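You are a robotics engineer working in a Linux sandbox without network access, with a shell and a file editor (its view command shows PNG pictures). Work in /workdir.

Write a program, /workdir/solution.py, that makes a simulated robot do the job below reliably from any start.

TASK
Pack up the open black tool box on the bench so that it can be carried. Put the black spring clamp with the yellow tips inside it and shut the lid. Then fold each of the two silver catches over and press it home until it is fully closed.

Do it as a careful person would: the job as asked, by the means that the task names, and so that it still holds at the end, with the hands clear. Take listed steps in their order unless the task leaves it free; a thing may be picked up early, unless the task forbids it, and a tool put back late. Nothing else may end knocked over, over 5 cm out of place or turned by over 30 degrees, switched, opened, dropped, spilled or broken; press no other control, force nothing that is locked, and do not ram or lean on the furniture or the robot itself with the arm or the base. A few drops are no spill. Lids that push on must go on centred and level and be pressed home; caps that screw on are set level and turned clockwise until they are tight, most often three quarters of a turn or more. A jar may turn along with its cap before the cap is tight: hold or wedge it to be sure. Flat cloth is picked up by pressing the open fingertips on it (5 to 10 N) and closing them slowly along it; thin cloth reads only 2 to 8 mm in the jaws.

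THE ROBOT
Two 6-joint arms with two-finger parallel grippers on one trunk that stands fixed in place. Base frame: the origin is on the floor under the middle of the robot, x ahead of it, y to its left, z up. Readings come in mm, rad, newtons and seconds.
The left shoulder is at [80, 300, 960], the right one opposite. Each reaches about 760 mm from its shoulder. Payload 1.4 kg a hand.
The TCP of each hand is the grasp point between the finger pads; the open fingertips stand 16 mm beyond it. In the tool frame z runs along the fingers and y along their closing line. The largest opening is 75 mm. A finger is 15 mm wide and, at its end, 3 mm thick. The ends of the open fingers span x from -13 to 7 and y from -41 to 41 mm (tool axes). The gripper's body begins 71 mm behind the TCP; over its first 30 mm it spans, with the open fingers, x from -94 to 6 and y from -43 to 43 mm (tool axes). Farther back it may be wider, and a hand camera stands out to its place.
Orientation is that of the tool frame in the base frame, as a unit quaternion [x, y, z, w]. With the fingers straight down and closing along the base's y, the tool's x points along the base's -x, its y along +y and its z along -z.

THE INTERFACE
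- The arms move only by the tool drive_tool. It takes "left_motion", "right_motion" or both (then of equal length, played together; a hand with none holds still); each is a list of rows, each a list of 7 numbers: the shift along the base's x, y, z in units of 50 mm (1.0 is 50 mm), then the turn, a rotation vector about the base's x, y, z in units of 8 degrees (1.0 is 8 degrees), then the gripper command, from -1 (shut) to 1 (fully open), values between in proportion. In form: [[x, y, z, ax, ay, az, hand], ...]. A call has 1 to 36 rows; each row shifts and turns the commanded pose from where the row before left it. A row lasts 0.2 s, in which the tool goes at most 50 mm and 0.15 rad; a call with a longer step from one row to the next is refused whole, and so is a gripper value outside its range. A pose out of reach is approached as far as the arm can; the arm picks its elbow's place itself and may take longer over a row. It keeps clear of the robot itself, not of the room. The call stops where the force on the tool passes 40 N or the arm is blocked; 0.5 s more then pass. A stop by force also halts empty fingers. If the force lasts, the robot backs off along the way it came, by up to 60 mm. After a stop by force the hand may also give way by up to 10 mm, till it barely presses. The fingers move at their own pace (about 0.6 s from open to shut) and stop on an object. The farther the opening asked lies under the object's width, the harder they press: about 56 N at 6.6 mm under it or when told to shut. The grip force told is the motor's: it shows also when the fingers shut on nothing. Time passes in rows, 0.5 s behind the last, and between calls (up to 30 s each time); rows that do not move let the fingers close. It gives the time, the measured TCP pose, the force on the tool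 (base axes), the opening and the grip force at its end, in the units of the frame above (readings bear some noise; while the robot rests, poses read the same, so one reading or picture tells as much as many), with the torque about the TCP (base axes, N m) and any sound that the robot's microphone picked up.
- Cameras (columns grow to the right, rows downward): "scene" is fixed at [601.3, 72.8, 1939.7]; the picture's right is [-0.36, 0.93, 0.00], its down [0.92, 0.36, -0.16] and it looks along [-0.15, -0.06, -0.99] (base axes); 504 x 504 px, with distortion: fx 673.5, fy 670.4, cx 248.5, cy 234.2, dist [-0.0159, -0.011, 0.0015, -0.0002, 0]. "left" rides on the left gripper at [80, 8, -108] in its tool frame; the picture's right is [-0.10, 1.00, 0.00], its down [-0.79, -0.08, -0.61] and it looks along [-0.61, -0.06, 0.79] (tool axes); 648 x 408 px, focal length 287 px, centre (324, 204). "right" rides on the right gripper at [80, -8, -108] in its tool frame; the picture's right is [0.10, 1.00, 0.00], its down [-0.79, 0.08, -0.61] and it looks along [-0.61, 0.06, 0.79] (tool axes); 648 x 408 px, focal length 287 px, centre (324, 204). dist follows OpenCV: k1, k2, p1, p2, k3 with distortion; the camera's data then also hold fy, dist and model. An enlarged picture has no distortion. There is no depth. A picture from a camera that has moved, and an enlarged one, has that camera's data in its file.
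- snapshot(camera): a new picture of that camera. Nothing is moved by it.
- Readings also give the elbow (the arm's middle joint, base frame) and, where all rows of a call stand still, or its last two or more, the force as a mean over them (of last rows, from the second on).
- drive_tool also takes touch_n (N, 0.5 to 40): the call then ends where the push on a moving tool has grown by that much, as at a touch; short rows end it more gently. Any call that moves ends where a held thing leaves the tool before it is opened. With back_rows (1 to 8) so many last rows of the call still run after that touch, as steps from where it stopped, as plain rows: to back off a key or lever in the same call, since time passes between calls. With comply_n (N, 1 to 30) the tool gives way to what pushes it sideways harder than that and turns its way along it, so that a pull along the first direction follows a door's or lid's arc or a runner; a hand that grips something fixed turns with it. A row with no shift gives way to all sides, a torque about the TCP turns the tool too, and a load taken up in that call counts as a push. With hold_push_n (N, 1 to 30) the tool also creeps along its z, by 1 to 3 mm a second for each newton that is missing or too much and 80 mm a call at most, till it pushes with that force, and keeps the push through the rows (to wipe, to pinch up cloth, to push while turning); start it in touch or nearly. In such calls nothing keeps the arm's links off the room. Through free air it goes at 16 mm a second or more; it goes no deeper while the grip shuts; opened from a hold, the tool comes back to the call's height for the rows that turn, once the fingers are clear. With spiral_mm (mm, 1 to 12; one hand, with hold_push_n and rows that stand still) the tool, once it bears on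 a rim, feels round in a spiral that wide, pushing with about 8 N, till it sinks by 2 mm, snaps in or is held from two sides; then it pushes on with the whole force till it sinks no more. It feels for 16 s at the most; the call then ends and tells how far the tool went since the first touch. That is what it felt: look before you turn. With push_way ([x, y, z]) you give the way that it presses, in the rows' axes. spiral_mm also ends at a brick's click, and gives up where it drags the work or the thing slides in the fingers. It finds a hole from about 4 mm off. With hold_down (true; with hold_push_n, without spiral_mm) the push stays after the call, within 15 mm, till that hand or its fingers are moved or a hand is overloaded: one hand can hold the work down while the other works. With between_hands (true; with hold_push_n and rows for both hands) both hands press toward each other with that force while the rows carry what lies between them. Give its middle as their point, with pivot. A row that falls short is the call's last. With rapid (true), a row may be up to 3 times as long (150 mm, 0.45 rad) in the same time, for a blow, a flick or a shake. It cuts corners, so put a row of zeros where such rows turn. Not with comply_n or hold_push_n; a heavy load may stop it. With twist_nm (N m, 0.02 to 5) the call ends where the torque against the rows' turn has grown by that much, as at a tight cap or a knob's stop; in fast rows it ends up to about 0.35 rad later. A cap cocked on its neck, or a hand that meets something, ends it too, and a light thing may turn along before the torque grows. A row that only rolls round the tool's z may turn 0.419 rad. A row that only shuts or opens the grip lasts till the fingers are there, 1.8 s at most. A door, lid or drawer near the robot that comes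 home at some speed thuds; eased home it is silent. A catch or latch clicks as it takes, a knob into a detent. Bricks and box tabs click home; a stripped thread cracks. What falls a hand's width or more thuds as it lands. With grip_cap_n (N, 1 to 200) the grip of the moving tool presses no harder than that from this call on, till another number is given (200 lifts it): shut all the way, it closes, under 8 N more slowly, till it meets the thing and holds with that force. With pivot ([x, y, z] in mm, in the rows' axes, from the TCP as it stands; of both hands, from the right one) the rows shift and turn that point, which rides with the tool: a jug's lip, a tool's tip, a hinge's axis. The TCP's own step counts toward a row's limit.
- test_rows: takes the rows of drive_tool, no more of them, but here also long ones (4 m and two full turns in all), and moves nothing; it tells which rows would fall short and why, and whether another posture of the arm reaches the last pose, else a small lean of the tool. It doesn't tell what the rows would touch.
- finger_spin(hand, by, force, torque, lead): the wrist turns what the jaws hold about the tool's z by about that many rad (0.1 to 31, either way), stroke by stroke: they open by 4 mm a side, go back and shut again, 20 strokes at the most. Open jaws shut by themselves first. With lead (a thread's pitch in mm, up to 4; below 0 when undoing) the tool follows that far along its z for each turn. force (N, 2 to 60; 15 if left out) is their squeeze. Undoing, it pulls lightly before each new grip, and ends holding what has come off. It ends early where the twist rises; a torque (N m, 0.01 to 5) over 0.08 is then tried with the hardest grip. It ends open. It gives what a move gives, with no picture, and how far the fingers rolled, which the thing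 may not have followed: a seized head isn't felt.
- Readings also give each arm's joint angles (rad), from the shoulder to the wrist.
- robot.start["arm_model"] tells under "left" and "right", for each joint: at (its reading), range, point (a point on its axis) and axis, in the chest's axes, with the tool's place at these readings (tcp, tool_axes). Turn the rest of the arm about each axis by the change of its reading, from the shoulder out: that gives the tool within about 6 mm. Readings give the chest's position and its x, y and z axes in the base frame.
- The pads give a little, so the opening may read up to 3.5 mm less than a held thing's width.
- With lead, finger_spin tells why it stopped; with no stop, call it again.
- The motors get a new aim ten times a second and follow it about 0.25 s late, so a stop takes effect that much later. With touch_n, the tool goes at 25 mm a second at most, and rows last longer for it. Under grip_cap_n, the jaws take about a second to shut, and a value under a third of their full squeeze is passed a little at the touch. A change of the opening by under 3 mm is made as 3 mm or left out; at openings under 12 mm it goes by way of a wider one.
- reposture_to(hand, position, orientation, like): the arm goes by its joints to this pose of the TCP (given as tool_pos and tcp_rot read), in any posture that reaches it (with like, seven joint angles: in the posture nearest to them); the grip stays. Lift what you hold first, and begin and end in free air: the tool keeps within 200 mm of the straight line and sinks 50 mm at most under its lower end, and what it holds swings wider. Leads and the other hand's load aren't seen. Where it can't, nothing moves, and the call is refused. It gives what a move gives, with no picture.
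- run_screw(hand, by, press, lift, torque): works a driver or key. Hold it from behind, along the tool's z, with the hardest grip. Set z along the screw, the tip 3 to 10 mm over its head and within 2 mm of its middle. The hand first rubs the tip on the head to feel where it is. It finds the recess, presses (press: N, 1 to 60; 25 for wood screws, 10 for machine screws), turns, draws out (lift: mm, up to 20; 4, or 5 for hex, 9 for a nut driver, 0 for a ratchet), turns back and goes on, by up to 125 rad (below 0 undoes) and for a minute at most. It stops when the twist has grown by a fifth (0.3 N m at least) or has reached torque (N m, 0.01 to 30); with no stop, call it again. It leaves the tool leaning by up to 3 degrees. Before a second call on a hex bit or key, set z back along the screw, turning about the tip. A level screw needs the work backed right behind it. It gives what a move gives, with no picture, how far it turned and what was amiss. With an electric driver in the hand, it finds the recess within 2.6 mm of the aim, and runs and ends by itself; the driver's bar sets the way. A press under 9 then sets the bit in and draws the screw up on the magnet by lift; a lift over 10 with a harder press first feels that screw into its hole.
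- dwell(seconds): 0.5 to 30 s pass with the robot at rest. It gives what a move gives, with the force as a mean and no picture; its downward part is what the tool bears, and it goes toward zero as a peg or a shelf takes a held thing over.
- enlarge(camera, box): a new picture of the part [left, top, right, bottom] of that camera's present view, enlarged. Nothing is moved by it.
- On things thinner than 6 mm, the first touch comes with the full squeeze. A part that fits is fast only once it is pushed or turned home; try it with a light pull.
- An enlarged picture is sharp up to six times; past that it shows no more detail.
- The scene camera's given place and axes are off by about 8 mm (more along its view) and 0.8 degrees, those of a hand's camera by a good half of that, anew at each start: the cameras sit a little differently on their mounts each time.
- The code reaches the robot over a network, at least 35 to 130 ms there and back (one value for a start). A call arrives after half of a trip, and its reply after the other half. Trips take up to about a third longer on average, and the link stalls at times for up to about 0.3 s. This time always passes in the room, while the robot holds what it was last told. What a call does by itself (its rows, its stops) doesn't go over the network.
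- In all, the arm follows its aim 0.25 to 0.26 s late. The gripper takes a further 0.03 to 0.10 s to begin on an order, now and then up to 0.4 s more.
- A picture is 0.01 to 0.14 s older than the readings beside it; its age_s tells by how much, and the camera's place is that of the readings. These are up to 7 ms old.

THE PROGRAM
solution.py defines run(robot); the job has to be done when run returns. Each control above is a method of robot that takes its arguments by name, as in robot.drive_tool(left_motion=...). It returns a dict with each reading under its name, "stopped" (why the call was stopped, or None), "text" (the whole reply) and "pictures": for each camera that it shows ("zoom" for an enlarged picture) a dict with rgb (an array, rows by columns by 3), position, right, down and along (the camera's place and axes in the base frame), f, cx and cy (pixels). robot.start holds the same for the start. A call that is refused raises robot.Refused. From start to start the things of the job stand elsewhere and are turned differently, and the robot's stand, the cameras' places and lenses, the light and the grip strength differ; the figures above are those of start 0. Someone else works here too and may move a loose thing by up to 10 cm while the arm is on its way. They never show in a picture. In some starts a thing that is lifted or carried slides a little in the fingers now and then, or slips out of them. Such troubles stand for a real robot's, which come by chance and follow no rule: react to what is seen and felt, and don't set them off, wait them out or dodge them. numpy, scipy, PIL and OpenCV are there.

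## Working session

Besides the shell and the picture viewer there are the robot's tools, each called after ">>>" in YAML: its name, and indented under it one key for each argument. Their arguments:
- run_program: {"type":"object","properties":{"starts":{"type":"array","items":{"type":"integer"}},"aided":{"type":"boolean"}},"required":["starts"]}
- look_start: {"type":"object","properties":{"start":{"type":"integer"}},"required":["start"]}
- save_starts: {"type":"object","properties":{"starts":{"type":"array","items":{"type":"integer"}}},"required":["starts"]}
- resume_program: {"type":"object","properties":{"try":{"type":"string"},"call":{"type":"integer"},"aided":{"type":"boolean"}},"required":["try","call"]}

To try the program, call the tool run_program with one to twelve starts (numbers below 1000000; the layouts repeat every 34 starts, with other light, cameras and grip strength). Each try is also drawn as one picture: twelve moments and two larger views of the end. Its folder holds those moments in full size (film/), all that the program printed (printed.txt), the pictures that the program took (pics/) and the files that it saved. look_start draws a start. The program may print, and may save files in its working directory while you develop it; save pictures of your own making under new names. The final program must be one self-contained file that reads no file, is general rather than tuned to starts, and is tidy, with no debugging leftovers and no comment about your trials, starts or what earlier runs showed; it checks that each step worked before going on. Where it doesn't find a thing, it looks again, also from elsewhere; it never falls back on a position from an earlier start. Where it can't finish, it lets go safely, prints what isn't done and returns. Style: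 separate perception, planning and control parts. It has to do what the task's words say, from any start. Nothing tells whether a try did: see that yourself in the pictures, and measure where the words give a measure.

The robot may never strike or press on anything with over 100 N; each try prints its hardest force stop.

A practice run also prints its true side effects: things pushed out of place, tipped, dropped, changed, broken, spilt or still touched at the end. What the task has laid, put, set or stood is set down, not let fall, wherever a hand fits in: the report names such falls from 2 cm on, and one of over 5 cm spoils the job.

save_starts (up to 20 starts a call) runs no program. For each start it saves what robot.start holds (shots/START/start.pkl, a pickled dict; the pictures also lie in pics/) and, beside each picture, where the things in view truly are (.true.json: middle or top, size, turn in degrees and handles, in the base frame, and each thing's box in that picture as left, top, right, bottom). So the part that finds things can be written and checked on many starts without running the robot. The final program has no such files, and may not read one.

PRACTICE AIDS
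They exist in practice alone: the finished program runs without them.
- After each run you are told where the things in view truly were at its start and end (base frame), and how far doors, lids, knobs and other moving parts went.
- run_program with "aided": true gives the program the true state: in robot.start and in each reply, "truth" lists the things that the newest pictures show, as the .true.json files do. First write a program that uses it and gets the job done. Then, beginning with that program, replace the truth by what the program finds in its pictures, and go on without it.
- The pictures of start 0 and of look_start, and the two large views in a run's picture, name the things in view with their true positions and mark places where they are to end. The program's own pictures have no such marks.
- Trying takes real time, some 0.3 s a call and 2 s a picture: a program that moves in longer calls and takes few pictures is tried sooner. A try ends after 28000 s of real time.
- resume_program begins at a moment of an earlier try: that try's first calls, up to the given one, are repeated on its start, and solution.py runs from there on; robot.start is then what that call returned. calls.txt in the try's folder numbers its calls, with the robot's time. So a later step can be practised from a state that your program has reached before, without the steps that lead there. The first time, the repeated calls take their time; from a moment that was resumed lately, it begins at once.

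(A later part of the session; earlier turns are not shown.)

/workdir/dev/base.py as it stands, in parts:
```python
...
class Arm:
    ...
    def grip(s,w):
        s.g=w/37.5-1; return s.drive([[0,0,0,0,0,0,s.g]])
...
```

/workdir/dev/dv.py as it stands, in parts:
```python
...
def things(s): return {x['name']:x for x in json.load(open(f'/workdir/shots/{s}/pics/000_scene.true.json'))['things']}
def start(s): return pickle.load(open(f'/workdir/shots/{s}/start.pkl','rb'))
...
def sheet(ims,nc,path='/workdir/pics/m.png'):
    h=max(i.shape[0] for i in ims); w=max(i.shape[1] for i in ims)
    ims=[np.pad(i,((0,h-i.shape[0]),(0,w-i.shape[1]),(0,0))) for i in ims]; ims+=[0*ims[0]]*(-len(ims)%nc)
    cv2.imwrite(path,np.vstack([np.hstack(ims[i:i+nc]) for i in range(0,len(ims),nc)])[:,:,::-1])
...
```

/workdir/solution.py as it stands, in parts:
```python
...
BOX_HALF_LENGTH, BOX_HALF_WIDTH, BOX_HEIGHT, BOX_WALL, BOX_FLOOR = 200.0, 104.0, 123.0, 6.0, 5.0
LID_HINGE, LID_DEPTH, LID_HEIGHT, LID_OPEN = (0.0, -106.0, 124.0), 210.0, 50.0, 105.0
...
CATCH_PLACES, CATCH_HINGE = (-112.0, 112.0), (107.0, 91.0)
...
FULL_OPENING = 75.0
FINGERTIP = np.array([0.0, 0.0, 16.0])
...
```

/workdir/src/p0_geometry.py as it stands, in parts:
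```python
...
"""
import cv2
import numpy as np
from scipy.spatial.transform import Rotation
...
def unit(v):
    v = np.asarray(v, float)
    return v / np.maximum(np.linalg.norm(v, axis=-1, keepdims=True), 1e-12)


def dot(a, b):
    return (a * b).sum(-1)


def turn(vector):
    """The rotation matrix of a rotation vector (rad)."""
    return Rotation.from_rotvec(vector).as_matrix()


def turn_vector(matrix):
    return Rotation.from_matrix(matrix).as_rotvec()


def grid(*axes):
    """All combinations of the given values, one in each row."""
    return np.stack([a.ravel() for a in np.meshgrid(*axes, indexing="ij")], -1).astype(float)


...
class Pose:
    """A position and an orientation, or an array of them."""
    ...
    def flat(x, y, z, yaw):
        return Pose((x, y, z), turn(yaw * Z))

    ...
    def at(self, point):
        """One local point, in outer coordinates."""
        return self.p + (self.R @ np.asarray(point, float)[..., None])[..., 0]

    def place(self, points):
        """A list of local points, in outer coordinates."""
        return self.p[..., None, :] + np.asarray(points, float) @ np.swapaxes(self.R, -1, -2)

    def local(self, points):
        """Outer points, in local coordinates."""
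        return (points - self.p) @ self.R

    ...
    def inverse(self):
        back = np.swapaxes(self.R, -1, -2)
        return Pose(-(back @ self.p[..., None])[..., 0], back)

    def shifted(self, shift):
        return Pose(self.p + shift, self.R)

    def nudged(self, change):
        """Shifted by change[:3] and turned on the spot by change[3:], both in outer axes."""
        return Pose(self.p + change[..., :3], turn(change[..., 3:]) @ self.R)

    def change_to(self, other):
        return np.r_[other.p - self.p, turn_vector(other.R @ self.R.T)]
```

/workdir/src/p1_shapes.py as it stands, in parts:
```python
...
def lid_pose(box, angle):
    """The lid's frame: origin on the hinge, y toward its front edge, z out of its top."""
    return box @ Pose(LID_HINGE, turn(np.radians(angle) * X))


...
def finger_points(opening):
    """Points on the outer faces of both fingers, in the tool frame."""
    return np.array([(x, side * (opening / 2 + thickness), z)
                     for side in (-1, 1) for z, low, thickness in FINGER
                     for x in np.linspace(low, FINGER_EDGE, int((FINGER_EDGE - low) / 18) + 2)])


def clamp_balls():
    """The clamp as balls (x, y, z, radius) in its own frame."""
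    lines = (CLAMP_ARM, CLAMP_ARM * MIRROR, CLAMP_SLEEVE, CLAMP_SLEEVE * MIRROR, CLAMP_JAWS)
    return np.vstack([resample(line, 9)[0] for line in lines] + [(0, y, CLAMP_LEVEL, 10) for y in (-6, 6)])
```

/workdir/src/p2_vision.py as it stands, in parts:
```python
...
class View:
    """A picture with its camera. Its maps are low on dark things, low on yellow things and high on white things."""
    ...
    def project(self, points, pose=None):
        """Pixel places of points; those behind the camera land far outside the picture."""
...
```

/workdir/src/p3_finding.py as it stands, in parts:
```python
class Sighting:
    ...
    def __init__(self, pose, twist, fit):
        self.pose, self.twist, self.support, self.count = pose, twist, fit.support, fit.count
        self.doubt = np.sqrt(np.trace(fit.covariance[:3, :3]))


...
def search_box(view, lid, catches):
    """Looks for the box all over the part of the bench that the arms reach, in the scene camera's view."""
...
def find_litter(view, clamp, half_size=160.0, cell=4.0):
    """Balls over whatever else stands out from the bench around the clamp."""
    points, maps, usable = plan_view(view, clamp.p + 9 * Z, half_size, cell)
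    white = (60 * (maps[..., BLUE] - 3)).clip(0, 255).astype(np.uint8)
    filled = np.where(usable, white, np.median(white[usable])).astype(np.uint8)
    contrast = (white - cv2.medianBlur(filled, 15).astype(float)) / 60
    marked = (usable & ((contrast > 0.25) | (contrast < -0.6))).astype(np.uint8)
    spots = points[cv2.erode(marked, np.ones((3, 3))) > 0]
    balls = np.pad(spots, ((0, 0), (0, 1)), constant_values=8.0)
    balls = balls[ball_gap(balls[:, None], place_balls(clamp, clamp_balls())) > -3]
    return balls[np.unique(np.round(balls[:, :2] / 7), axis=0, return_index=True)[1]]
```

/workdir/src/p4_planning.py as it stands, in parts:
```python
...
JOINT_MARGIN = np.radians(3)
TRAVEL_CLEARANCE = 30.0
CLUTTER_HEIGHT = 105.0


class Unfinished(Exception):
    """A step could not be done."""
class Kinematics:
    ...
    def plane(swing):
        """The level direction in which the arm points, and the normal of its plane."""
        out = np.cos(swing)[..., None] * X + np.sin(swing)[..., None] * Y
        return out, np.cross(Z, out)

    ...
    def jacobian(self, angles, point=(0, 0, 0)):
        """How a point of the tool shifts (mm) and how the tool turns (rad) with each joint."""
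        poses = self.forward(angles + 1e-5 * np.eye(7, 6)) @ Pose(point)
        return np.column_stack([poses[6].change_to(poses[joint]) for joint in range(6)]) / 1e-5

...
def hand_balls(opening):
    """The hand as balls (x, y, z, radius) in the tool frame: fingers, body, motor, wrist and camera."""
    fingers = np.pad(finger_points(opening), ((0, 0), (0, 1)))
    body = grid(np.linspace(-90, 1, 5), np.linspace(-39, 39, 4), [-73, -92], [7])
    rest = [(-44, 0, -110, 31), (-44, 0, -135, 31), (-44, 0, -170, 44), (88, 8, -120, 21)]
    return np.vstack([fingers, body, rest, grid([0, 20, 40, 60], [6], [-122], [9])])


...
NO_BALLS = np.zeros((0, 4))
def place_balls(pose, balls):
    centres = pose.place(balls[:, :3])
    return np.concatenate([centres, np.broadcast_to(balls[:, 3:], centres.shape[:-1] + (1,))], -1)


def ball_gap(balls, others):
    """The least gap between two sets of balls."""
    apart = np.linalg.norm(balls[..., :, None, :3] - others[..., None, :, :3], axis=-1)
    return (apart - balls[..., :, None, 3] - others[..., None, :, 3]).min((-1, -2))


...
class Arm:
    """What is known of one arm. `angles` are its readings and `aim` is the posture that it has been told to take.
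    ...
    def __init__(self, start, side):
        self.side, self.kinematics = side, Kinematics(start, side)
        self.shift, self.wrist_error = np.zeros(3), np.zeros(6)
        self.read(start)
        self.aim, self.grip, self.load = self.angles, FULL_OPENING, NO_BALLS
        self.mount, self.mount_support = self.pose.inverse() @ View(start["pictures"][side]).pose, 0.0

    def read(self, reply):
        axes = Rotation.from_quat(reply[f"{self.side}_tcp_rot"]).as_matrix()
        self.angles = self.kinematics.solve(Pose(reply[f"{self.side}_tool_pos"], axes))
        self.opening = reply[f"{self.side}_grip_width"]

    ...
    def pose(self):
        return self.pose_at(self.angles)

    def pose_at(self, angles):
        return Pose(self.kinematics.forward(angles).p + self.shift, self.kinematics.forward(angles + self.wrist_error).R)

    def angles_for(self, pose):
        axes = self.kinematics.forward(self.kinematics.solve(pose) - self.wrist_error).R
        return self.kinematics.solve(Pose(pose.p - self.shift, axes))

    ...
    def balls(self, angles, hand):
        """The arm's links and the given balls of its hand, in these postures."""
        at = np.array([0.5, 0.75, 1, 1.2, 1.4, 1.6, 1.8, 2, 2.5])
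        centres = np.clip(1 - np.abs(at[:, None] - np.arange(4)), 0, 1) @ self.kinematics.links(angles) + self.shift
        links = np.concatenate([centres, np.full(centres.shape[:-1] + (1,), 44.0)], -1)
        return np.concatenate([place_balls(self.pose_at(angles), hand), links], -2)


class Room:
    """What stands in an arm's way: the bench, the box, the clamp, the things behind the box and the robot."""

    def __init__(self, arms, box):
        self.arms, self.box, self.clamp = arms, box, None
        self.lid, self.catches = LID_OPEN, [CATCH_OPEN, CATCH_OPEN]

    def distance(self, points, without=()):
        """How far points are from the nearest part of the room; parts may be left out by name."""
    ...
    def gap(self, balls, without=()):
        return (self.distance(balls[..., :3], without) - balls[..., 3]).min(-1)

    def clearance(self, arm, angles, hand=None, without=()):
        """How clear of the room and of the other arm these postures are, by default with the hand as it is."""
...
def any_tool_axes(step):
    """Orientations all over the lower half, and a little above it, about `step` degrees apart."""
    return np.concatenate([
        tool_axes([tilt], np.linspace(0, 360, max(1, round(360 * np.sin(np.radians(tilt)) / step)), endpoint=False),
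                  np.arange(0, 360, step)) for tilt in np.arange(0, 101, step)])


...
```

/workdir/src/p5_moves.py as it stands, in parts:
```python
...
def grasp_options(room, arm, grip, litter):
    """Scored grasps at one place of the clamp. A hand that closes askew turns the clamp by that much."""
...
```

View /workdir/pics/m.png

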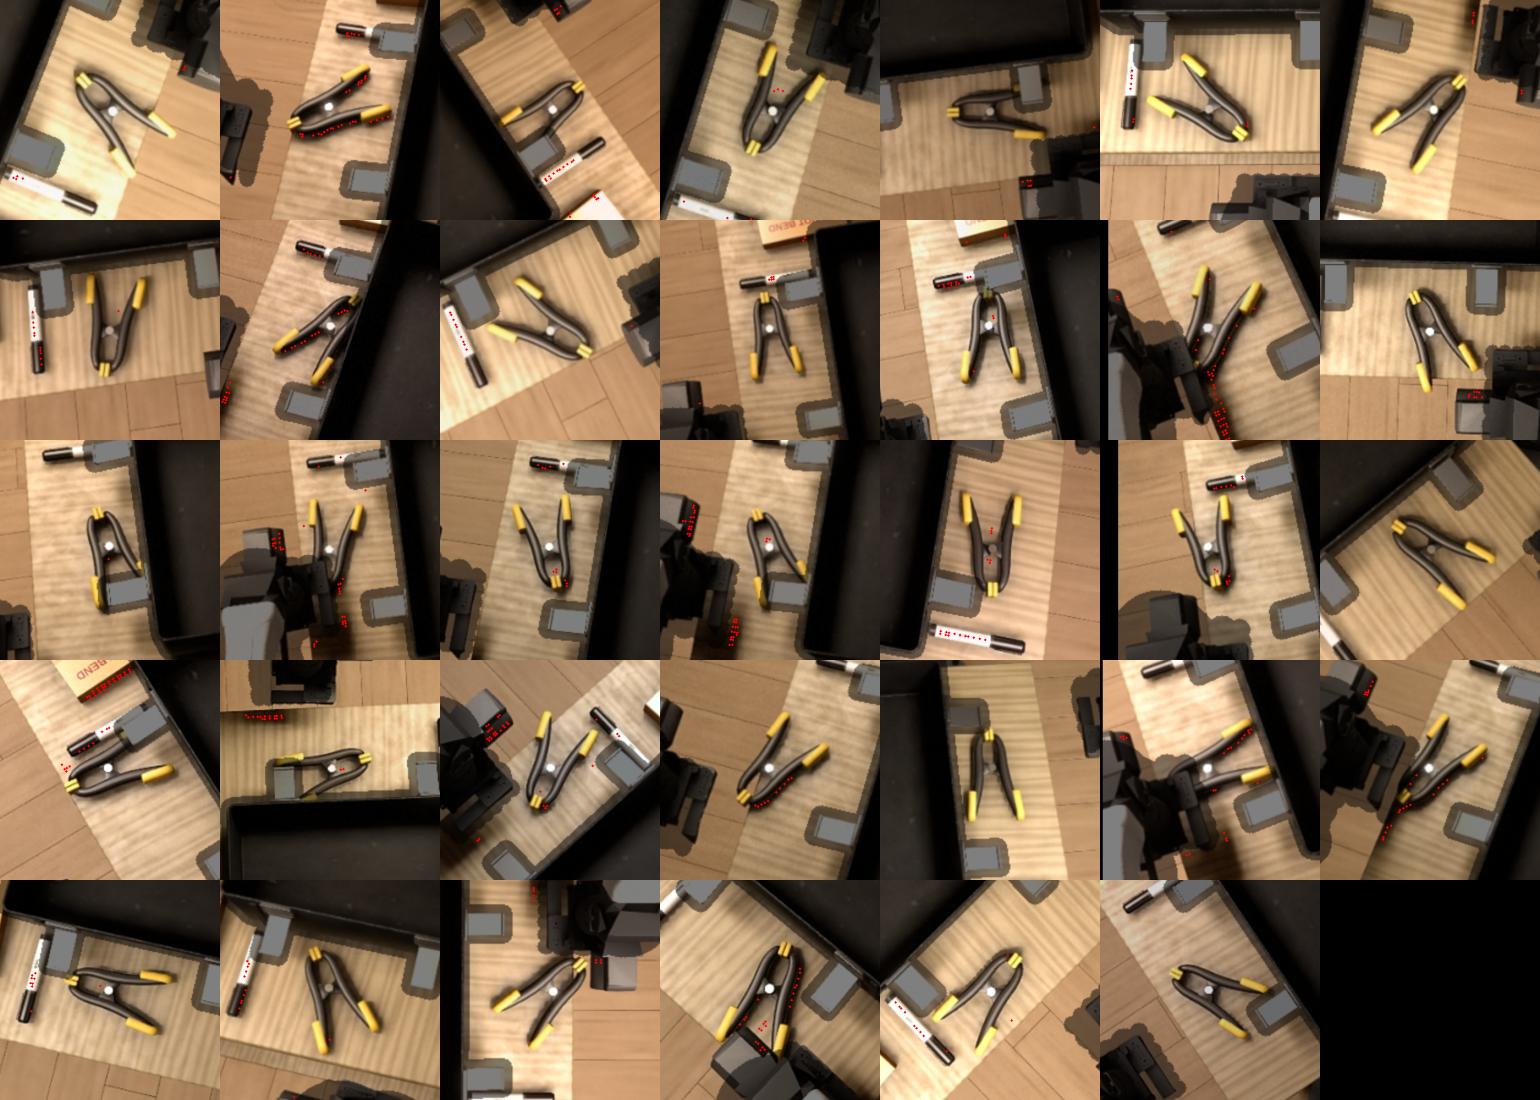

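```bash
cd /workdir; cat > dev/t2.py <<'EOF'
from dv import *
ims=[]
for s in (3,13,15,23,30,6):
    st=start(s); T=things(s); pic=st['pictures']['scene']; v=View(pic); arms=[Arm(st,'left'),Arm(st,'right')]
    b=search_box(v,105,[100,100]); tb=Pose((*T['tool box']['centre'][:2],860.))
    v.pose=tb@b.pose.inverse()@Pose(b.pose.p+b.twist@(v.pose.p-b.pose.p),b.twist@v.pose.R)
    im=cv2.resize((255*(pic['rgb']/255.)**.5).astype(np.uint8),None,fx=3,fy=3,interpolation=cv2.INTER_CUBIC)
    a=arms[0]; B=a.balls(a.angles,hand_balls(75))
    for ball,p,se in zip(B,v.project(B[:,:3]),v.pose.local(B[:,:3])):
        cv2.circle(im,(int(3*p[0]+1),int(3*p[1]+1)),max(1,int(3*v.focus[0]*ball[3]/se[2])),(255,0,0) if ball[3]<40 else (0,200,255),1)
    u,w=(3*v.project(a.pose.at((-10,0,-100)))).astype(int); ims.append(np.pad(im,((300,300),(300,300),(0,0)))[w+50:w+550,u+50:u+550])
sheet(ims,3)
EOF
cd dev; python3 t2.py; cat col.py | head -20
```

```text
def hand_points(w):
    P=[]
    for z,x0,t in [(16,-8,3),(6,-16,4),(-6,-26,6),(-18,-37,8),(-30,-47,11),(-43,-65,14),(-52,-96,17),(-66,-96,21)]:
        for x in np.linspace(x0,7,max(2,int((7-x0)/16)+2)):
            for s in (-1,1): P.append((x,s*(w/2+t),z,0))
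    nf=len(P)
    for x in np.linspace(-96,7,6):
        for y in np.linspace(-45,45,5):
            for z in (-68,-95): P.append((x,y,z,0))
    P+=[(-44,0,z,31) for z in (-110,-130,-150)]+[(-44,0,-170,44)]
    P+=[(88,8,-120,20)]+[(x,6,-122,7) for x in (0,20,40,60)]
    return np.array(P,float)
def sd_box(P,lo,hi):
    lo=np.array(lo,float);hi=np.array(hi,float); d=np.abs(P-(lo+hi)/2)-(hi-lo)/2
    return np.linalg.norm(np.maximum(d,0),axis=-1)+np.minimum(d.max(-1),0)
def hinge(P,y,z,deg):
    t=np.radians(deg); a=P[...,1]-y; b=P[...,2]-z
    return np.stack([P[...,0],a*np.cos(t)+b*np.sin(t),-a*np.sin(t)+b*np.cos(t)],-1)
def world_sd(P,lid,catches):
    d=np.minimum(P[...,2],sd_box(P,(-200,-104,0),(200,104,123)))
```

View /workdir/pics/m.png

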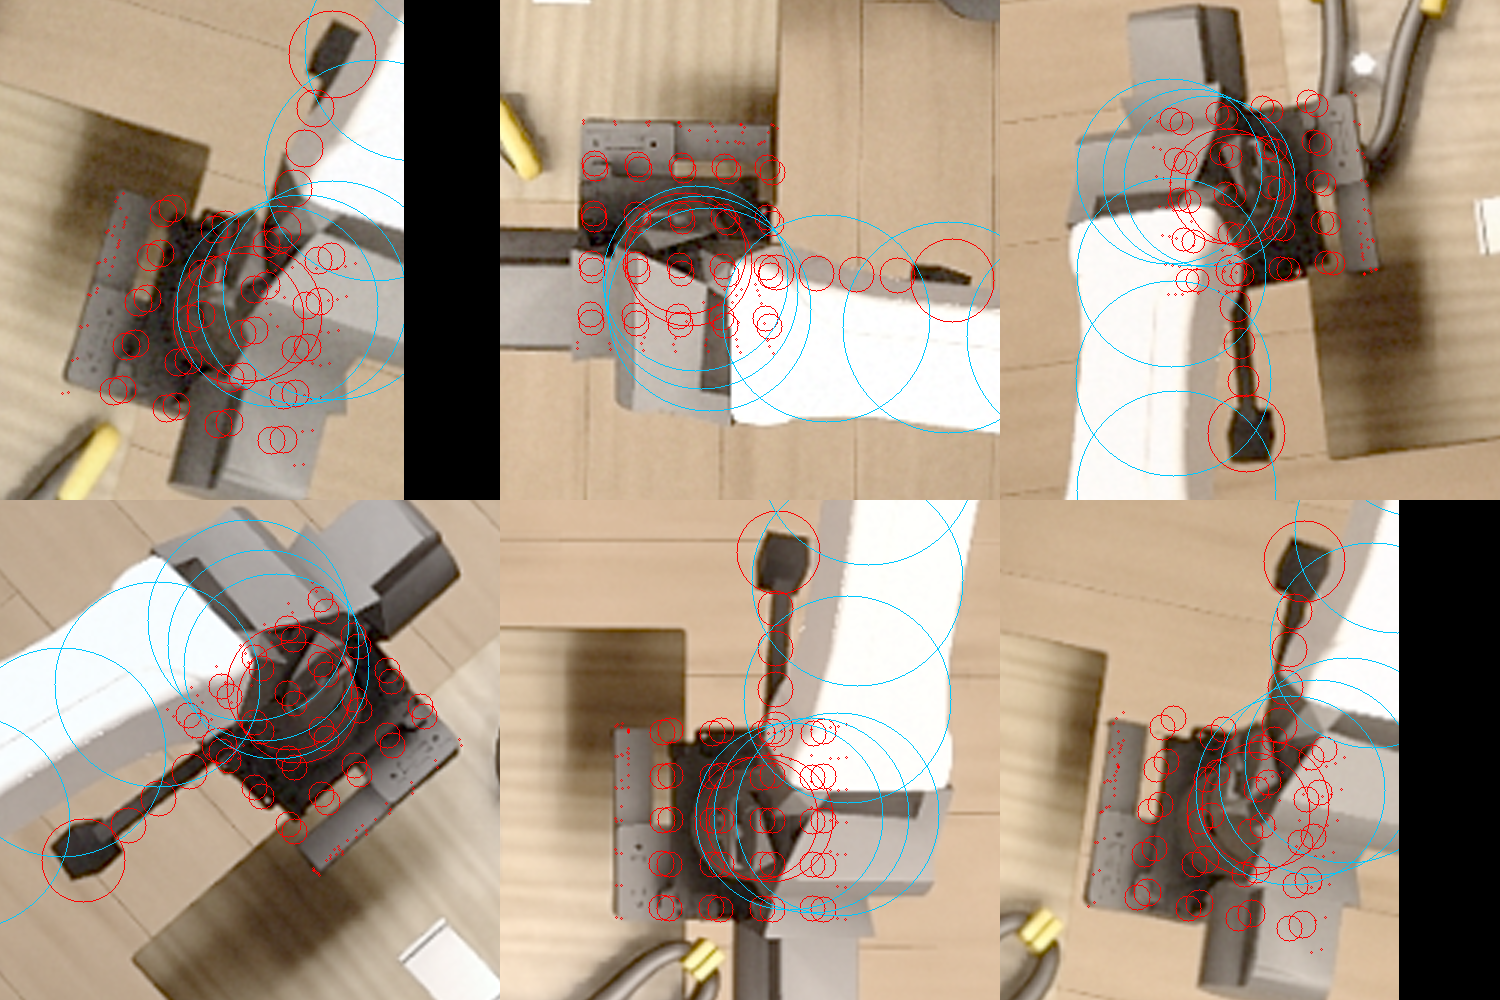

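```bash
cd /workdir; python3 - <<'EOF'
p='src/p4_planning.py'; s=open(p).read()
old=s[s.index("        at = np.array([0.5, 0.75"):s.index("class Room:")]
new='''        at = np.array([0.5, 0.75, 1, 1.2, 1.4, 1.6, 1.8, 2, 2.5, 3])
        joints, (_, normal) = self.kinematics.links(angles), self.kinematics.plane(angles[..., 0])
        centres = np.clip(1 - np.abs(at[:, None] - np.arange(4)), 0, 1) @ joints + self.shift
        centres[..., -1, :] += 45 * np.cross(unit(joints[..., 3, :] - joints[..., 2, :]), normal)
        links = np.concatenate([centres, np.full(centres.shape[:-1] + (1,), 44.0)], -1)
        return np.concatenate([place_balls(self.pose_at(angles), hand), links], -2)


'''
s=s.replace(old,new)
s=s.replace('''"""The arm's links and the given balls of its hand, in these postures."""''','''"""The arm's links, the motor that stands out from its wrist and the given balls of its hand."""''')
s=s.replace("self.shift, self.wrist_error = np.zeros(3), np.zeros(6)","self.shift, self.wrist_error, self.sag = np.zeros(3), np.zeros(6), np.zeros(6)")
s=s.replace('''    return (apart - balls[..., :, None, 3] - others[..., None, :, 3]).min((-1, -2))''','''    return (apart - balls[..., :, None, 3] - others[..., None, :, 3]).min((-1, -2), initial=1e3)''')
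s=s.replace('''    def __init__(self, arms, box):
        self.arms, self.box, self.clamp = arms, box, None
''','''    def __init__(self, arms, box=None):
        self.arms, self.box, self.clamp, self.litter = arms, box, None, NO_BALLS
''')
open(p,'w').write(s)
p='src/p3_finding.py'; s=open(p).read()
s=s.replace("place_balls(clamp, clamp_balls())) > -3]","place_balls(clamp, clamp_balls())) > 3]")
open(p,'w').write(s)
EOF
cat > dev/t2.py <<'EOF'
from dv import *
def tclamp(t): return Pose.flat(*t['handles'][0][:2],860,np.radians(t['yaw']))@Pose((43,0,0))
def pen(box): return place_balls(box,np.array([(160,y,9,9) for y in range(125,250,8)],float))
for s in (14,17,8,22,7,21,25):
    st=start(s); T=things(s); arms=[Arm(st,'left'),Arm(st,'right')]; L=arms[0]
    arms[1].angles=np.radians([-20,-10,90,85,0,0]); room=Room(arms,Pose((*T['tool box']['centre'][:2],860.))); room.clamp=tclamp(T['spring clamp'])
    c=room.box.inverse()@room.clamp; print(s,room.box.p,c.p,np.degrees(c.yaw).round())
    for g in GRIPS:
        o=grasp_options(room,L,g,pen(room.box)); o.sort(key=lambda o:-o[0])
        print('   ',g[:2],len(o),[(round(sc,1),round(np.degrees(np.arcsin(G.snug.R[2,1]))),round(np.degrees(np.arccos(-G.snug.R[2,2])))) for sc,G in o[:2]])
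print(np.degrees(L.kinematics.low),np.degrees(L.kinematics.high),L.kinematics.lengths,L.kinematics.wrist,L.kinematics.base)
EOF
cd dev; python3 t2.py
```

```text
14 [620. -35. 860.] [-19.8 160.2   0. ] 11.0
    [16.  0.] 0 []
    [58.  0.] 0 []
    [-25.   24.5] 1 [(np.float64(23.4), -12, 24)]
    [-25.  -24.5] 0 []
    [-48.  34.] 0 []
    [-48. -34.] 0 []
    [-66.   37.5] 0 []
    [-66.  -37.5] 0 []
17 [570.  15. 860.] [-32.8 188.5   0. ] 30.0
    [16.  0.] 3 [(np.float64(30.9), -4, 8), (np.float64(28.1), -4, 15)]
    [58.  0.] 3 [(np.float64(16.2), -8, 16), (np.float64(16.1), -12, 18)]
    [-25.   24.5] 35 [(np.float64(30.0), 0, 0), (np.float64(29.6), -4, 4)]
    [-25.  -24.5] 2 [(np.float64(23.0), -12, 14), (np.float64(22.1), -8, 11)]
    [-48.  34.] 20 [(np.float64(27.5), -4, 8), (np.float64(27.0), -4, 8)]
    [-48. -34.] 0 []
    [-66.   37.5] 2 [(np.float64(19.2), -4, 8), (np.float64(16.4), 0, 7)]
    [-66.  -37.5] 0 []
8 [520. -35. 860.] [ 32.3 152.5   0. ] -24.0
    [16.  0.] 0 []
    [58.  0.] 0 []
    [-25.   24.5] 60 [(np.float64(29.8), 0, 35), (np.float64(29.4), 0, 28)]
    [-25.  -24.5] 1 [(np.float64(23.0), -12, 14)]
    [-48.  34.] 71 [(np.float64(29.8), 0, 14), (np.float64(29.7), 0, 7)]
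    [-48. -34.] 0 []
    [-66.   37.5] 73 [(np.float64(27.2), 0, 7), (np.float64(26.8), 0, 14)]
    [-66.  -37.5] 0 []
22 [520. -35. 860.] [-33.5 171.1   0. ] 15.0
    [16.  0.] 7 [(np.float64(32.4), 0, 7), (np.float64(30.6), 0, 14)]
    [58.  0.] 7 [(np.float64(16.8), -4, 15), (np.float64(16.7), -8, 16)]
    [-25.   24.5] 27 [(np.float64(29.5), -8, 8), (np.float64(29.2), -4, 4)]
    [-25.  -24.5] 3 [(np.float64(21.7), -8, 11), (np.float64(21.6), -12, 12)]
    [-48.  34.] 14 [(np.float64(26.4), 0, 7), (np.float64(26.1), 0, 7)]
    [-48. -34.] 0 []
    [-66.   37.5] 1 [(np.float64(19.7), 0, 14)]
    [-66.  -37.5] 0 []
7 [620.  15. 860.] [ 44.7 202.9   0. ] 77.0
    [16.  0.] 0 []
    [58.  0.] 24 [(np.float64(17.0), 28, 28), (np.float64(16.6), 24, 25)]
    [-25.   24.5] 3 [(np.float64(23.3), -28, 28), (np.float64(21.5), -24, 24)]
    [-25.  -24.5] 0 []
    [-48.  34.] 15 [(np.float64(21.6), -16, 26), (np.float64(20.5), -16, 32)]
    [-48. -34.] 0 []
    [-66.   37.5] 9 [(np.float64(20.6), -16, 26), (np.float64(18.1), -12, 24)]
    [-66.  -37.5] 0 []
21 [570. -35. 860.] [102.7 212.8   0. ] 85.0
    [16.  0.] 0 []
    [58.  0.] 12 [(np.float64(15.8), -28, 28), (np.float64(15.7), 28, 28)]
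    [-25.   24.5] 29 [(np.float64(23.0), -28, 29), (np.float64(22.9), -28, 31)]
    [-25.  -24.5] 0 []
    [-48.  34.] 16 [(np.float64(18.9), -16, 32), (np.float64(18.6), -12, 30)]
    [-48. -34.] 0 []
    [-66.   37.5] 28 [(np.float64(18.3), -24, 36), (np.float64(18.0), -24, 36)]
    [-66.  -37.5] 0 []
25 [520. -85. 860.] [-39.  182.5   0. ] 178.0
    [16.  0.] 8 [(np.float64(35.1), 0, 0), (np.float64(34.4), 0, 7)]
    [58.  0.] 0 []
    [-25.   24.5] 19 [(np.float64(26.7), -12, 24), (np.float64(26.4), -8, 29)]
    [-25.  -24.5] 71 [(np.float64(30.8), 0, 7), (np.float64(30.2), 0, 7)]
    [-48.  34.] 3 [(np.float64(22.2), -8, 16), (np.float64(21.1), -8, 16)]
    [-48. -34.] 85 [(np.float64(29.1), 0, 21), (np.float64(28.6), 0, 21)]
    [-66.   37.5] 1 [(np.float64(19.3), -8, 43)]
    [-66.  -37.5] 86 [(np.float64(26.4), 0, 21), (np.float64(26.1), 0, 28)]
[-173.   -88.   -11.7  -74.2  -88.  -118. ] [148.  118.  161.3 101.8  88.  118. ] [ 20.  264.  252.2  74. ] [ -44.    -0.  -166.3] [ 60.  300.1 960. ]
```

```bash
cd /workdir; cat > src/p5_moves.py <<'EOF'


def best_first(scores, count):
    """The indices of the highest finite scores."""
    order = np.argsort(-scores)[:count]
    return order[np.isfinite(scores[order])]


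def ease(arm, angles):
    """A score for postures: higher away from the joints' limits, and minus infinity too near to them."""
    margin = arm.kinematics.margin(angles)
    return np.where(margin > JOINT_MARGIN, np.minimum(np.degrees(margin), 10.0), -np.inf)


def straight(arm, pose, step=8.0):
    """Postures that take the hand along a straight line to a pose."""
    change = arm.pose.change_to(pose)
    count = int(np.linalg.norm(change[:3]) / step) + 1
    return arm.angles_for(arm.pose.nudged(change * np.arange(1, count + 1)[:, None] / count))


def raised(arm, pose, height):
    """The posture above a pose, the tool leaning outward as little as the arm's reach asks."""
    _, normal = arm.kinematics.plane(arm.angles_for(pose)[0])
    leans = np.radians(np.arange(0, 50, 2))[:, None]
    angles = arm.angles_for(Pose(pose.p + height * Z + 0 * leans, turn(-leans * normal) @ pose.R))
    return angles[np.argmax(arm.kinematics.margin(angles) > JOINT_MARGIN)]


def plan_lift(room, arm):
    """Postures that raise a hand from the bench and draw it away from the box."""
    away = np.sign(room.box.local(arm.pose.p)[1]) * room.box.R[:, 1]
    return [raised(arm, arm.pose.shifted(0.5 * (height - 30) * away - height / 6 * X), height)
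            for height in (30, 60, 95, 130)]


def plan_look(room, arm, target, distance, way):
    """A posture from which the hand's camera sees a point over its fingers, looking about along `way`."""
    axes = any_tool_axes(10)
    sights = axes @ arm.mount.R @ unit((0, -0.25, 1))
    angles = arm.angles_for(Pose(target - distance * sights - axes @ arm.mount.p, axes))
    scores = ease(arm, angles) + 60 * dot(sights, unit(way)) - np.linalg.norm(angles - arm.angles, axis=1)
    chosen = best_first(scores, 1000)
    free = room.clearance(arm, angles[chosen], hand_balls(FULL_OPENING)) > TRAVEL_CLEARANCE + 10
    if not free.any():
        raise Unfinished(f"the {arm.side} hand finds no place to look from")
    return angles[chosen[np.argmax(free)]]


# Places to grip the clamp: x, y, heading of the closing line, width, half the span of the contacts, opening, merit.
GRIPS = np.array([(16, 0, 90, 53, 20, 75, 0), (58, 0, 90, 17, 0, 42, -9),
                  (-25, 24.5, 75, 14, 0, 40, -4), (-25, -24.5, 105, 14, 0, 40, -4),
                  (-48, 34, 81, 21, 3, 46, -5), (-48, -34, 99, 21, 3, 46, -5),
                  (-66, 37.5, 83, 16, 0, 42, -8), (-66, -37.5, 97, 16, 0, 42, -8)], float)
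PAD_MIDDLE, TIP_HEIGHT = -2.0, 1.5


class Grasp:
    """A way to take the clamp: down at `wide` with the fingers open, then at `snug` with them nearly shut."""

    def __init__(self, grip, wide, snug, held):
        self.width, self.opening = grip[3], grip[5]
        self.wide, self.snug, self.held = wide, snug, held

    def move(self, motion):
        self.wide, self.snug = motion @ self.wide, motion @ self.snug

    def way_in(self, arm):
        """Postures from above the clamp down to it, the last of them along the fingers."""
        back = -self.wide.R[:, 2]
        return np.array([raised(arm, self.wide.shifted(along * back), up)
                         for along, up in ((50, 30), (40, 12), (28, 0), (14, 0), (0, 0))])


def hand_at_bench(axes, spot, opening):
    """Hand poses with a spot of the clamp between the pads and the lowest fingertip just above the bench,
    and how far the fingertips then reach past the spot."""
    lowest = ((finger_points(opening) - PAD_MIDDLE * X) @ axes[:, 2].T).min(0)
    along = (CLAMP_LEVEL + lowest - TIP_HEIGHT) / axes[:, 2, 2]
    return Pose(spot - PAD_MIDDLE * axes[..., 0] - along[:, None] * axes[..., 2], axes), FINGERTIP[2] - along


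def grasp_options(room, arm, grip):
    """Scored grasps at one place of the clamp. A hand that closes askew turns the clamp by that much."""
    x, y, heading, width, span, opening, merit = grip
    skews = np.arange(-30, 31, 10) if span < 10 else [0]
    skew, flip, lean, pitch = grid(skews, [0, 180], np.arange(-32, 33, 4), np.arange(-49, 50, 7)).T
    yaws = np.degrees(room.clamp.yaw) + heading - 90 + skew + flip
    axes = Rotation.from_euler("ZXY", np.c_[yaws, lean, 180 + pitch], degrees=True).as_matrix()
    spot = room.clamp.at((x, y, CLAMP_LEVEL))
    (wide, _), (snug, depth) = hand_at_bench(axes, spot, opening), hand_at_bench(axes, spot, width + 8)
    angles = arm.angles_for(wide)
    scores = (merit + 0.7 * ease(arm, angles) - (0.25 + span / 40) * np.abs(lean) - 0.12 * np.abs(skew)
              - 0.003 * pitch ** 2 + np.where(depth - span * np.abs(np.sin(np.radians(lean))) > 4, 0, -np.inf))
    chosen = best_first(scores, 800)
    hand, own, loose = hand_balls(opening), clamp_balls(), ("bench", "clamp")
    around = np.minimum(room.clearance(arm, angles[chosen], hand, loose),
                        room.gap(arm.balls(angles[chosen], hand[hand[:, 2] < -40]), ("clamp",)) - 2)
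    chosen, around = chosen[around > 6][:150], around[around > 6][:150]
    turned = turn(np.radians(skew[chosen])[:, None] * Z)
    clamps = Pose(spot + turned @ (room.clamp.p - spot), turned @ room.clamp.R)
    fingers = place_balls(wide[chosen], hand[hand[:, 2] > -60])
    lying, swept = place_balls(room.clamp, own), place_balls(clamps, own)
    beside = ball_gap(fingers, lying)
    scores = (scores[chosen] + np.minimum(beside, 9) + 0.4 * np.minimum(around, 20)
              + 1.5 * np.minimum(ball_gap(fingers, room.litter), 8) + np.minimum(ball_gap(swept, room.litter), 0))
    fit = (beside > 3) & (room.gap(swept, loose) > min(room.gap(lying, loose), 10) - 1)
    return [(scores[rank], Grasp(grip, wide[index], snug[index], snug[index].inverse() @ clamps[rank]))
            for rank, index in enumerate(chosen) if fit[rank]]


def plan_grasp(room, arm):
    """The best grasp from which the clamp can also be laid in the box."""
    options = [option for grip in GRIPS for option in grasp_options(room, arm, grip)]
    best_score, best, tried = -np.inf, None, 0
    for score, grasp in sorted(options, key=lambda option: -option[0]):
        if score < best_score or (best and tried > 25):
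            break
        way_in = grasp.way_in(arm)
        if (np.isfinite(ease(arm, way_in)).all()
                and room.clearance(arm, way_in, hand_balls(grasp.opening), ("bench", "clamp")).min() > 5):
            tried += 1
            laying = plan_laying(room, arm, grasp.held, grasp.width)
            if laying and score - laying.cost > best_score:
                best_score, best = score - laying.cost, grasp
    if best is None:
        raise Unfinished("the clamp lies where the hand cannot take it")
    return best


Laying = namedtuple("Laying", "cost pose way_in")


def plan_laying(room, arm, held, width):
    """The hand's pose that lays the held clamp on the box's floor, and postures from over the rim down to it."""
    level = turn_vector(held.R) * 0
    tilts = np.vstack([level] + [np.radians(tilt) * turn(heading * Z) @ X for tilt in (6, 13, 22)
                                 for heading in np.arange(8) * np.pi / 4])
    x, y, yaw, tilt = grid(np.arange(-110, 61, 24), [-20, 5, 30], np.arange(24) * np.pi / 12, range(len(tilts))).T
    tilts = tilts[tilt.astype(int)]
    axes = turn(tilts) @ turn(yaw[:, None] * Z)
    load = place_balls(held, clamp_balls())
    lowest = np.vstack([clamp_balls()[:, :3], held.local(finger_points(width))]) @ axes[:, 2].T
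    lowest[:len(load)] -= CLAMP_LEVEL
    hands = room.box @ Pose(np.c_[x, y, BOX_FLOOR - lowest.min(0)], axes) @ held.inverse()
    angles = arm.angles_for(hands)
    ends = np.abs(Pose(np.c_[x, y, 0 * x], axes).place([(-85, 47, 12), (-85, -47, 12), (69, 0, 12)])[..., :2]).max(1)
    spare = (np.array([BOX_HALF_LENGTH, BOX_HALF_WIDTH]) - BOX_TAPER - BOX_WALL - ends).min(1)
    costs = (0.5 * (10 - ease(arm, angles)) + 0.6 * np.degrees(np.linalg.norm(tilts, axis=1))
             + 0.3 * np.maximum(28 - spare, 0) + 0.5 * np.linalg.norm(angles - arm.angles, axis=1))
    chosen = best_first(np.where(spare > 8, -costs, -np.inf), 400)
    hand, loose = np.vstack([hand_balls(min(width + 20, FULL_OPENING)), load]), ("bench", "clamp")
    gaps = room.clearance(arm, angles[chosen], hand, loose)
    costs = np.where(gaps > 10, costs[chosen] + 0.3 * np.maximum(28 - gaps, 0), np.inf)
    for rank in best_first(-costs, 20):
        pose = hands[chosen[rank]]
        way_in = np.array([raised(arm, pose, height) for height in np.linspace(BOX_HEIGHT + 40, 12, 8)])
        if np.isfinite(ease(arm, way_in)).all() and room.clearance(arm, way_in, hand, loose).min() > 10:
            return Laying(costs[rank], pose, way_in)
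    return None


def plan_straddle(room, arm):
    """Hand poses that take the lid's near end between the open fingers and go down with it; the first and
    the last lie beside the box."""
    axes = np.column_stack([Y, Z, X])
    best_score, best = -np.inf, None
    for reach, flip in grid([175, 155, 135], [1, -1]):
        inside = Pose((14 - LID_HALF_LENGTH, reach, LID_HEIGHT / 2 + 1), axes * [flip, flip, 1])
        last = np.degrees((FULL_OPENING / 2 - inside.p[2] + 18) / reach)
        poses = [lid_pose(room.box, angle) @ inside for angle in np.linspace(room.lid, last, 20)]
        back = -55 * room.box.R[:, 0]
        poses = [poses[0].shifted(back), *poses, poses[-1].shifted(back)]
        angles = np.array([arm.angles_for(pose) for pose in poses])
        score = ease(arm, angles).min() + reach / 20
        if score > best_score and room.clearance(arm, angles, hand_balls(FULL_OPENING), ("lid",)).min() > 2:
            best_score, best = score, poses
    if best is None:
        raise Unfinished("the lid is out of reach")
    return best


def fold_path(room, index):
    """Places of the fingertips that go in under a catch and swing it up against the lid."""
    turns, radii = np.array([(-25, 105), (-35, 78), *((angle, 54) for angle in (-48, -30)),
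                             *((angle, 50) for angle in range(-12, 73, 12))], float).T
    return room.box.place(np.c_[np.full(len(turns), CATCH_PLACES[index]), radii * np.cos(np.radians(turns)),
                                radii * np.sin(np.radians(turns))] + (0, *CATCH_HINGE))


def tip_at(tip, axes):
    """The hand's pose with its fingertips at a place."""
    return Pose(tip - axes @ FINGERTIP, axes)


def give(arm, angles, force):
    """How far the soft joints give when the fingertips push with a force."""
    return arm.kinematics.jacobian(angles, FINGERTIP)[:3].T @ force / STIFFNESS


def plan_touch(room, arm, stages, way):
    """The tool's axes for taking the shut fingertips through stages and pressing along `way` at the last.

    A stage is a place of the fingertips and the names of the room's parts that are not in the way then.
    """
    axes = any_tool_axes(7.5)
    axes = axes[axes[..., 2] @ way > 0.4]
    postures = [arm.angles_for(tip_at(tip, axes)) for tip, _ in stages]
    scores = 40 * axes[..., 2] @ way + np.min([ease(arm, angles) for angles in postures], axis=0)
    chosen = best_first(scores, 1200)
    hand = hand_balls(0)
    gaps = np.min([room.clearance(arm, angles[chosen], hand[hand[:, 2] < -5], without)
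                   for angles, (_, without) in zip(postures, stages)], axis=0)
    for rank in best_first(np.where(gaps > 4, scores[chosen] + 0.8 * np.minimum(gaps, 14), -np.inf), 300):
        angles = postures[-1][chosen[rank]]
        if arm.kinematics.margin(angles + give(arm, angles, HARDEST_PUSH * way)) > 0:
            return axes[chosen[rank]]
    raise Unfinished(f"the {arm.side} fingertips do not reach their place")
EOF
sed -i 's/    level = turn_vector(held.R) \* 0\n//' src/p5_moves.py
python3 - <<'EOF'
p='/workdir/src/p5_moves.py'; s=open(p).read()
s=s.replace('''    level = turn_vector(held.R) * 0
    tilts = np.vstack([level] + [np.radians(tilt) * turn(heading * Z) @ X for tilt in (6, 13, 22)
                                 for heading in np.arange(8) * np.pi / 4])
''','''    tilts = np.vstack([(0, 0, 0)] + [np.radians(tilt) * turn(heading * Z) @ X for tilt in (6, 13, 22)
                                     for heading in np.arange(8) * np.pi / 4])
''')
open(p,'w').write(s)
p='/workdir/src/p0_geometry.py'; s=open(p).read()
s=s.replace('import cv2\n','from collections import namedtuple\n\nimport cv2\n',1); open(p,'w').write(s)
p='/workdir/src/p4_planning.py'; s=open(p).read()
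s=s.replace('CLUTTER_HEIGHT = 105.0\n','CLUTTER_HEIGHT = 105.0\nSTIFFNESS = np.array([80e3, 80e3, 80e3, 10e3, 10e3, 10e3])  # of the joints, N mm / rad\nHARDEST_PUSH = 36.0  # N\n'); open(p,'w').write(s)
EOF
cat > dev/t.py <<'EOF'
from dv import *
import sys
def tclamp(t): return Pose.flat(*t['handles'][0][:2],860,np.radians(t['yaw']))@Pose((43,0,0))
def pen(box): return place_balls(box,np.array([(160,y,9,9) for y in range(125,250,8)],float))
for s in map(int,sys.argv[1:]):
    st=start(s); T=things(s); arms=[Arm(st,'left'),Arm(st,'right')]; L=arms[0]
    room=Room(arms,Pose((*T['tool box']['centre'][:2],860.))); room.clamp=tclamp(T['spring clamp']); room.litter=pen(room.box)
    for a in arms: a.angles=plan_lift(room,a)[-1]
    t=time.time(); L.angles=plan_look(room,L,room.box.at((0,100,80)),450,(.3,-1,-.6))
    try: g=plan_grasp(room,L)
    except Unfinished as e: print(s,e); continue
    l=plan_laying(room,L,g.held,g.width); cl=g.snug@g.held; lay=room.box.inverse()@l.pose@g.held
    print(s,'site',g.held.inverse().p[:2].round(),'lean',round(np.degrees(np.arcsin(g.snug.R[2,1]))),'tilt',round(np.degrees(np.arccos(-g.snug.R[2,2]))),'skew',round((np.degrees(cl.yaw-room.clamp.yaw)+180)%360-180),'gap',round(room.clearance(L,g.way_in(L),hand_balls(g.opening),('bench','clamp')).min()),'lay',round(l.cost,1),round(np.degrees(np.arccos(min(1,lay.R[2,2])))),round(time.time()-t,1))
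EOF
cd dev; (python3 t.py $(seq 0 16) > /tmp/a.txt &  python3 t.py $(seq 17 33) > /tmp/b.txt; wait); cat /tmp/a.txt /tmp/b.txt
```

```text
0 site [-48. -35.] lean 4 tilt 15 skew 0 gap 32 lay 4.7 0 4.7
1 site [24. -0.] lean 0 tilt 42 skew 0 gap 64 lay 2.5 0 5.3
2 site [-18.  26.] lean 16 tilt 26 skew 0 gap 13 lay 10.5 6 4.4
3 site [ 8. -0.] lean 0 tilt 42 skew 0 gap 23 lay 1.5 0 5.6
4 site [-70.  41.] lean -16 tilt 21 skew 0 gap 19 lay 11.2 6 4.9
5 site [24.  0.] lean 0 tilt 42 skew 0 gap 64 lay 2.5 0 2.3
6 site [24. -0.] lean 0 tilt 42 skew 0 gap 34 lay 3.0 0 5.3
7 site [60.  6.] lean 28 tilt 28 skew -10 gap 49 lay 14.1 6 4.0
8 site [-31.  26.] lean 0 tilt 28 skew 10 gap 22 lay 2.1 0 5.1
9 site [23. -0.] lean 0 tilt 35 skew 0 gap 70 lay 2.6 0 1.7
10 site [-32.  26.] lean 0 tilt 35 skew 0 gap 45 lay 5.8 0 5.1
11 site [-32.  26.] lean 0 tilt 35 skew 0 gap 46 lay 5.7 0 5.0
12 site [23. -0.] lean 0 tilt 35 skew 0 gap 46 lay 1.3 0 3.6
13 site [8. 0.] lean 0 tilt 42 skew 0 gap 21 lay 5.8 6 4.3
14 site [-52.  37.] lean -12 tilt 18 skew 20 gap 6 lay 14.0 13 4.6
15 site [21.  0.] lean 0 tilt 21 skew 0 gap 33 lay 1.4 0 1.8
16 site [-18.  23.] lean 0 tilt 35 skew -20 gap 29 lay 5.4 0 5.1
17 site [-28.  24.] lean 12 tilt 14 skew 0 gap 17 lay 12.3 0 5.6
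18 site [-32.  26.] lean 0 tilt 35 skew 0 gap 27 lay 14.2 13 5.2
19 site [24. -0.] lean 0 tilt 42 skew 0 gap 56 lay 5.0 6 1.2
20 site [-55. -35.] lean 0 tilt 35 skew 0 gap 22 lay 12.2 13 3.6
21 site [-21.  30.] lean 32 tilt 32 skew -10 gap 9 lay 24.0 22 4.1
22 site [12.  1.] lean -4 tilt 15 skew 0 gap 13 lay 9.7 6 5.7
23 site [-20. -23.] lean 0 tilt 21 skew 0 gap 29 lay 2.1 0 3.5
24 site [24.  0.] lean 0 tilt 42 skew 0 gap 53 lay 5.5 0 4.3
25 site [18.  0.] lean 0 tilt 0 skew 0 gap 21 lay 16.6 13 5.1
26 site [21. -0.] lean 0 tilt 21 skew 0 gap 21 lay 1.4 0 3.2
27 site [23. -0.] lean 0 tilt 35 skew 0 gap 28 lay 1.3 0 4.5
28 site [-33.  27.] lean -4 tilt 42 skew 0 gap 33 lay 14.1 13 4.6
29 site [-31.  27.] lean -4 tilt 28 skew 0 gap 31 lay 8.2 0 5.2
30 site [23. -0.] lean 0 tilt 35 skew 0 gap 55 lay 2.6 0 3.7
31 site [-31.  25.] lean 8 tilt 22 skew 0 gap 25 lay 19.1 22 3.7
32 site [24. -0.] lean 0 tilt 42 skew 0 gap 14 lay 2.5 0 4.1
33 site [-50.  34.] lean 0 tilt 0 skew 10 gap 21 lay 15.7 6 5.3
```

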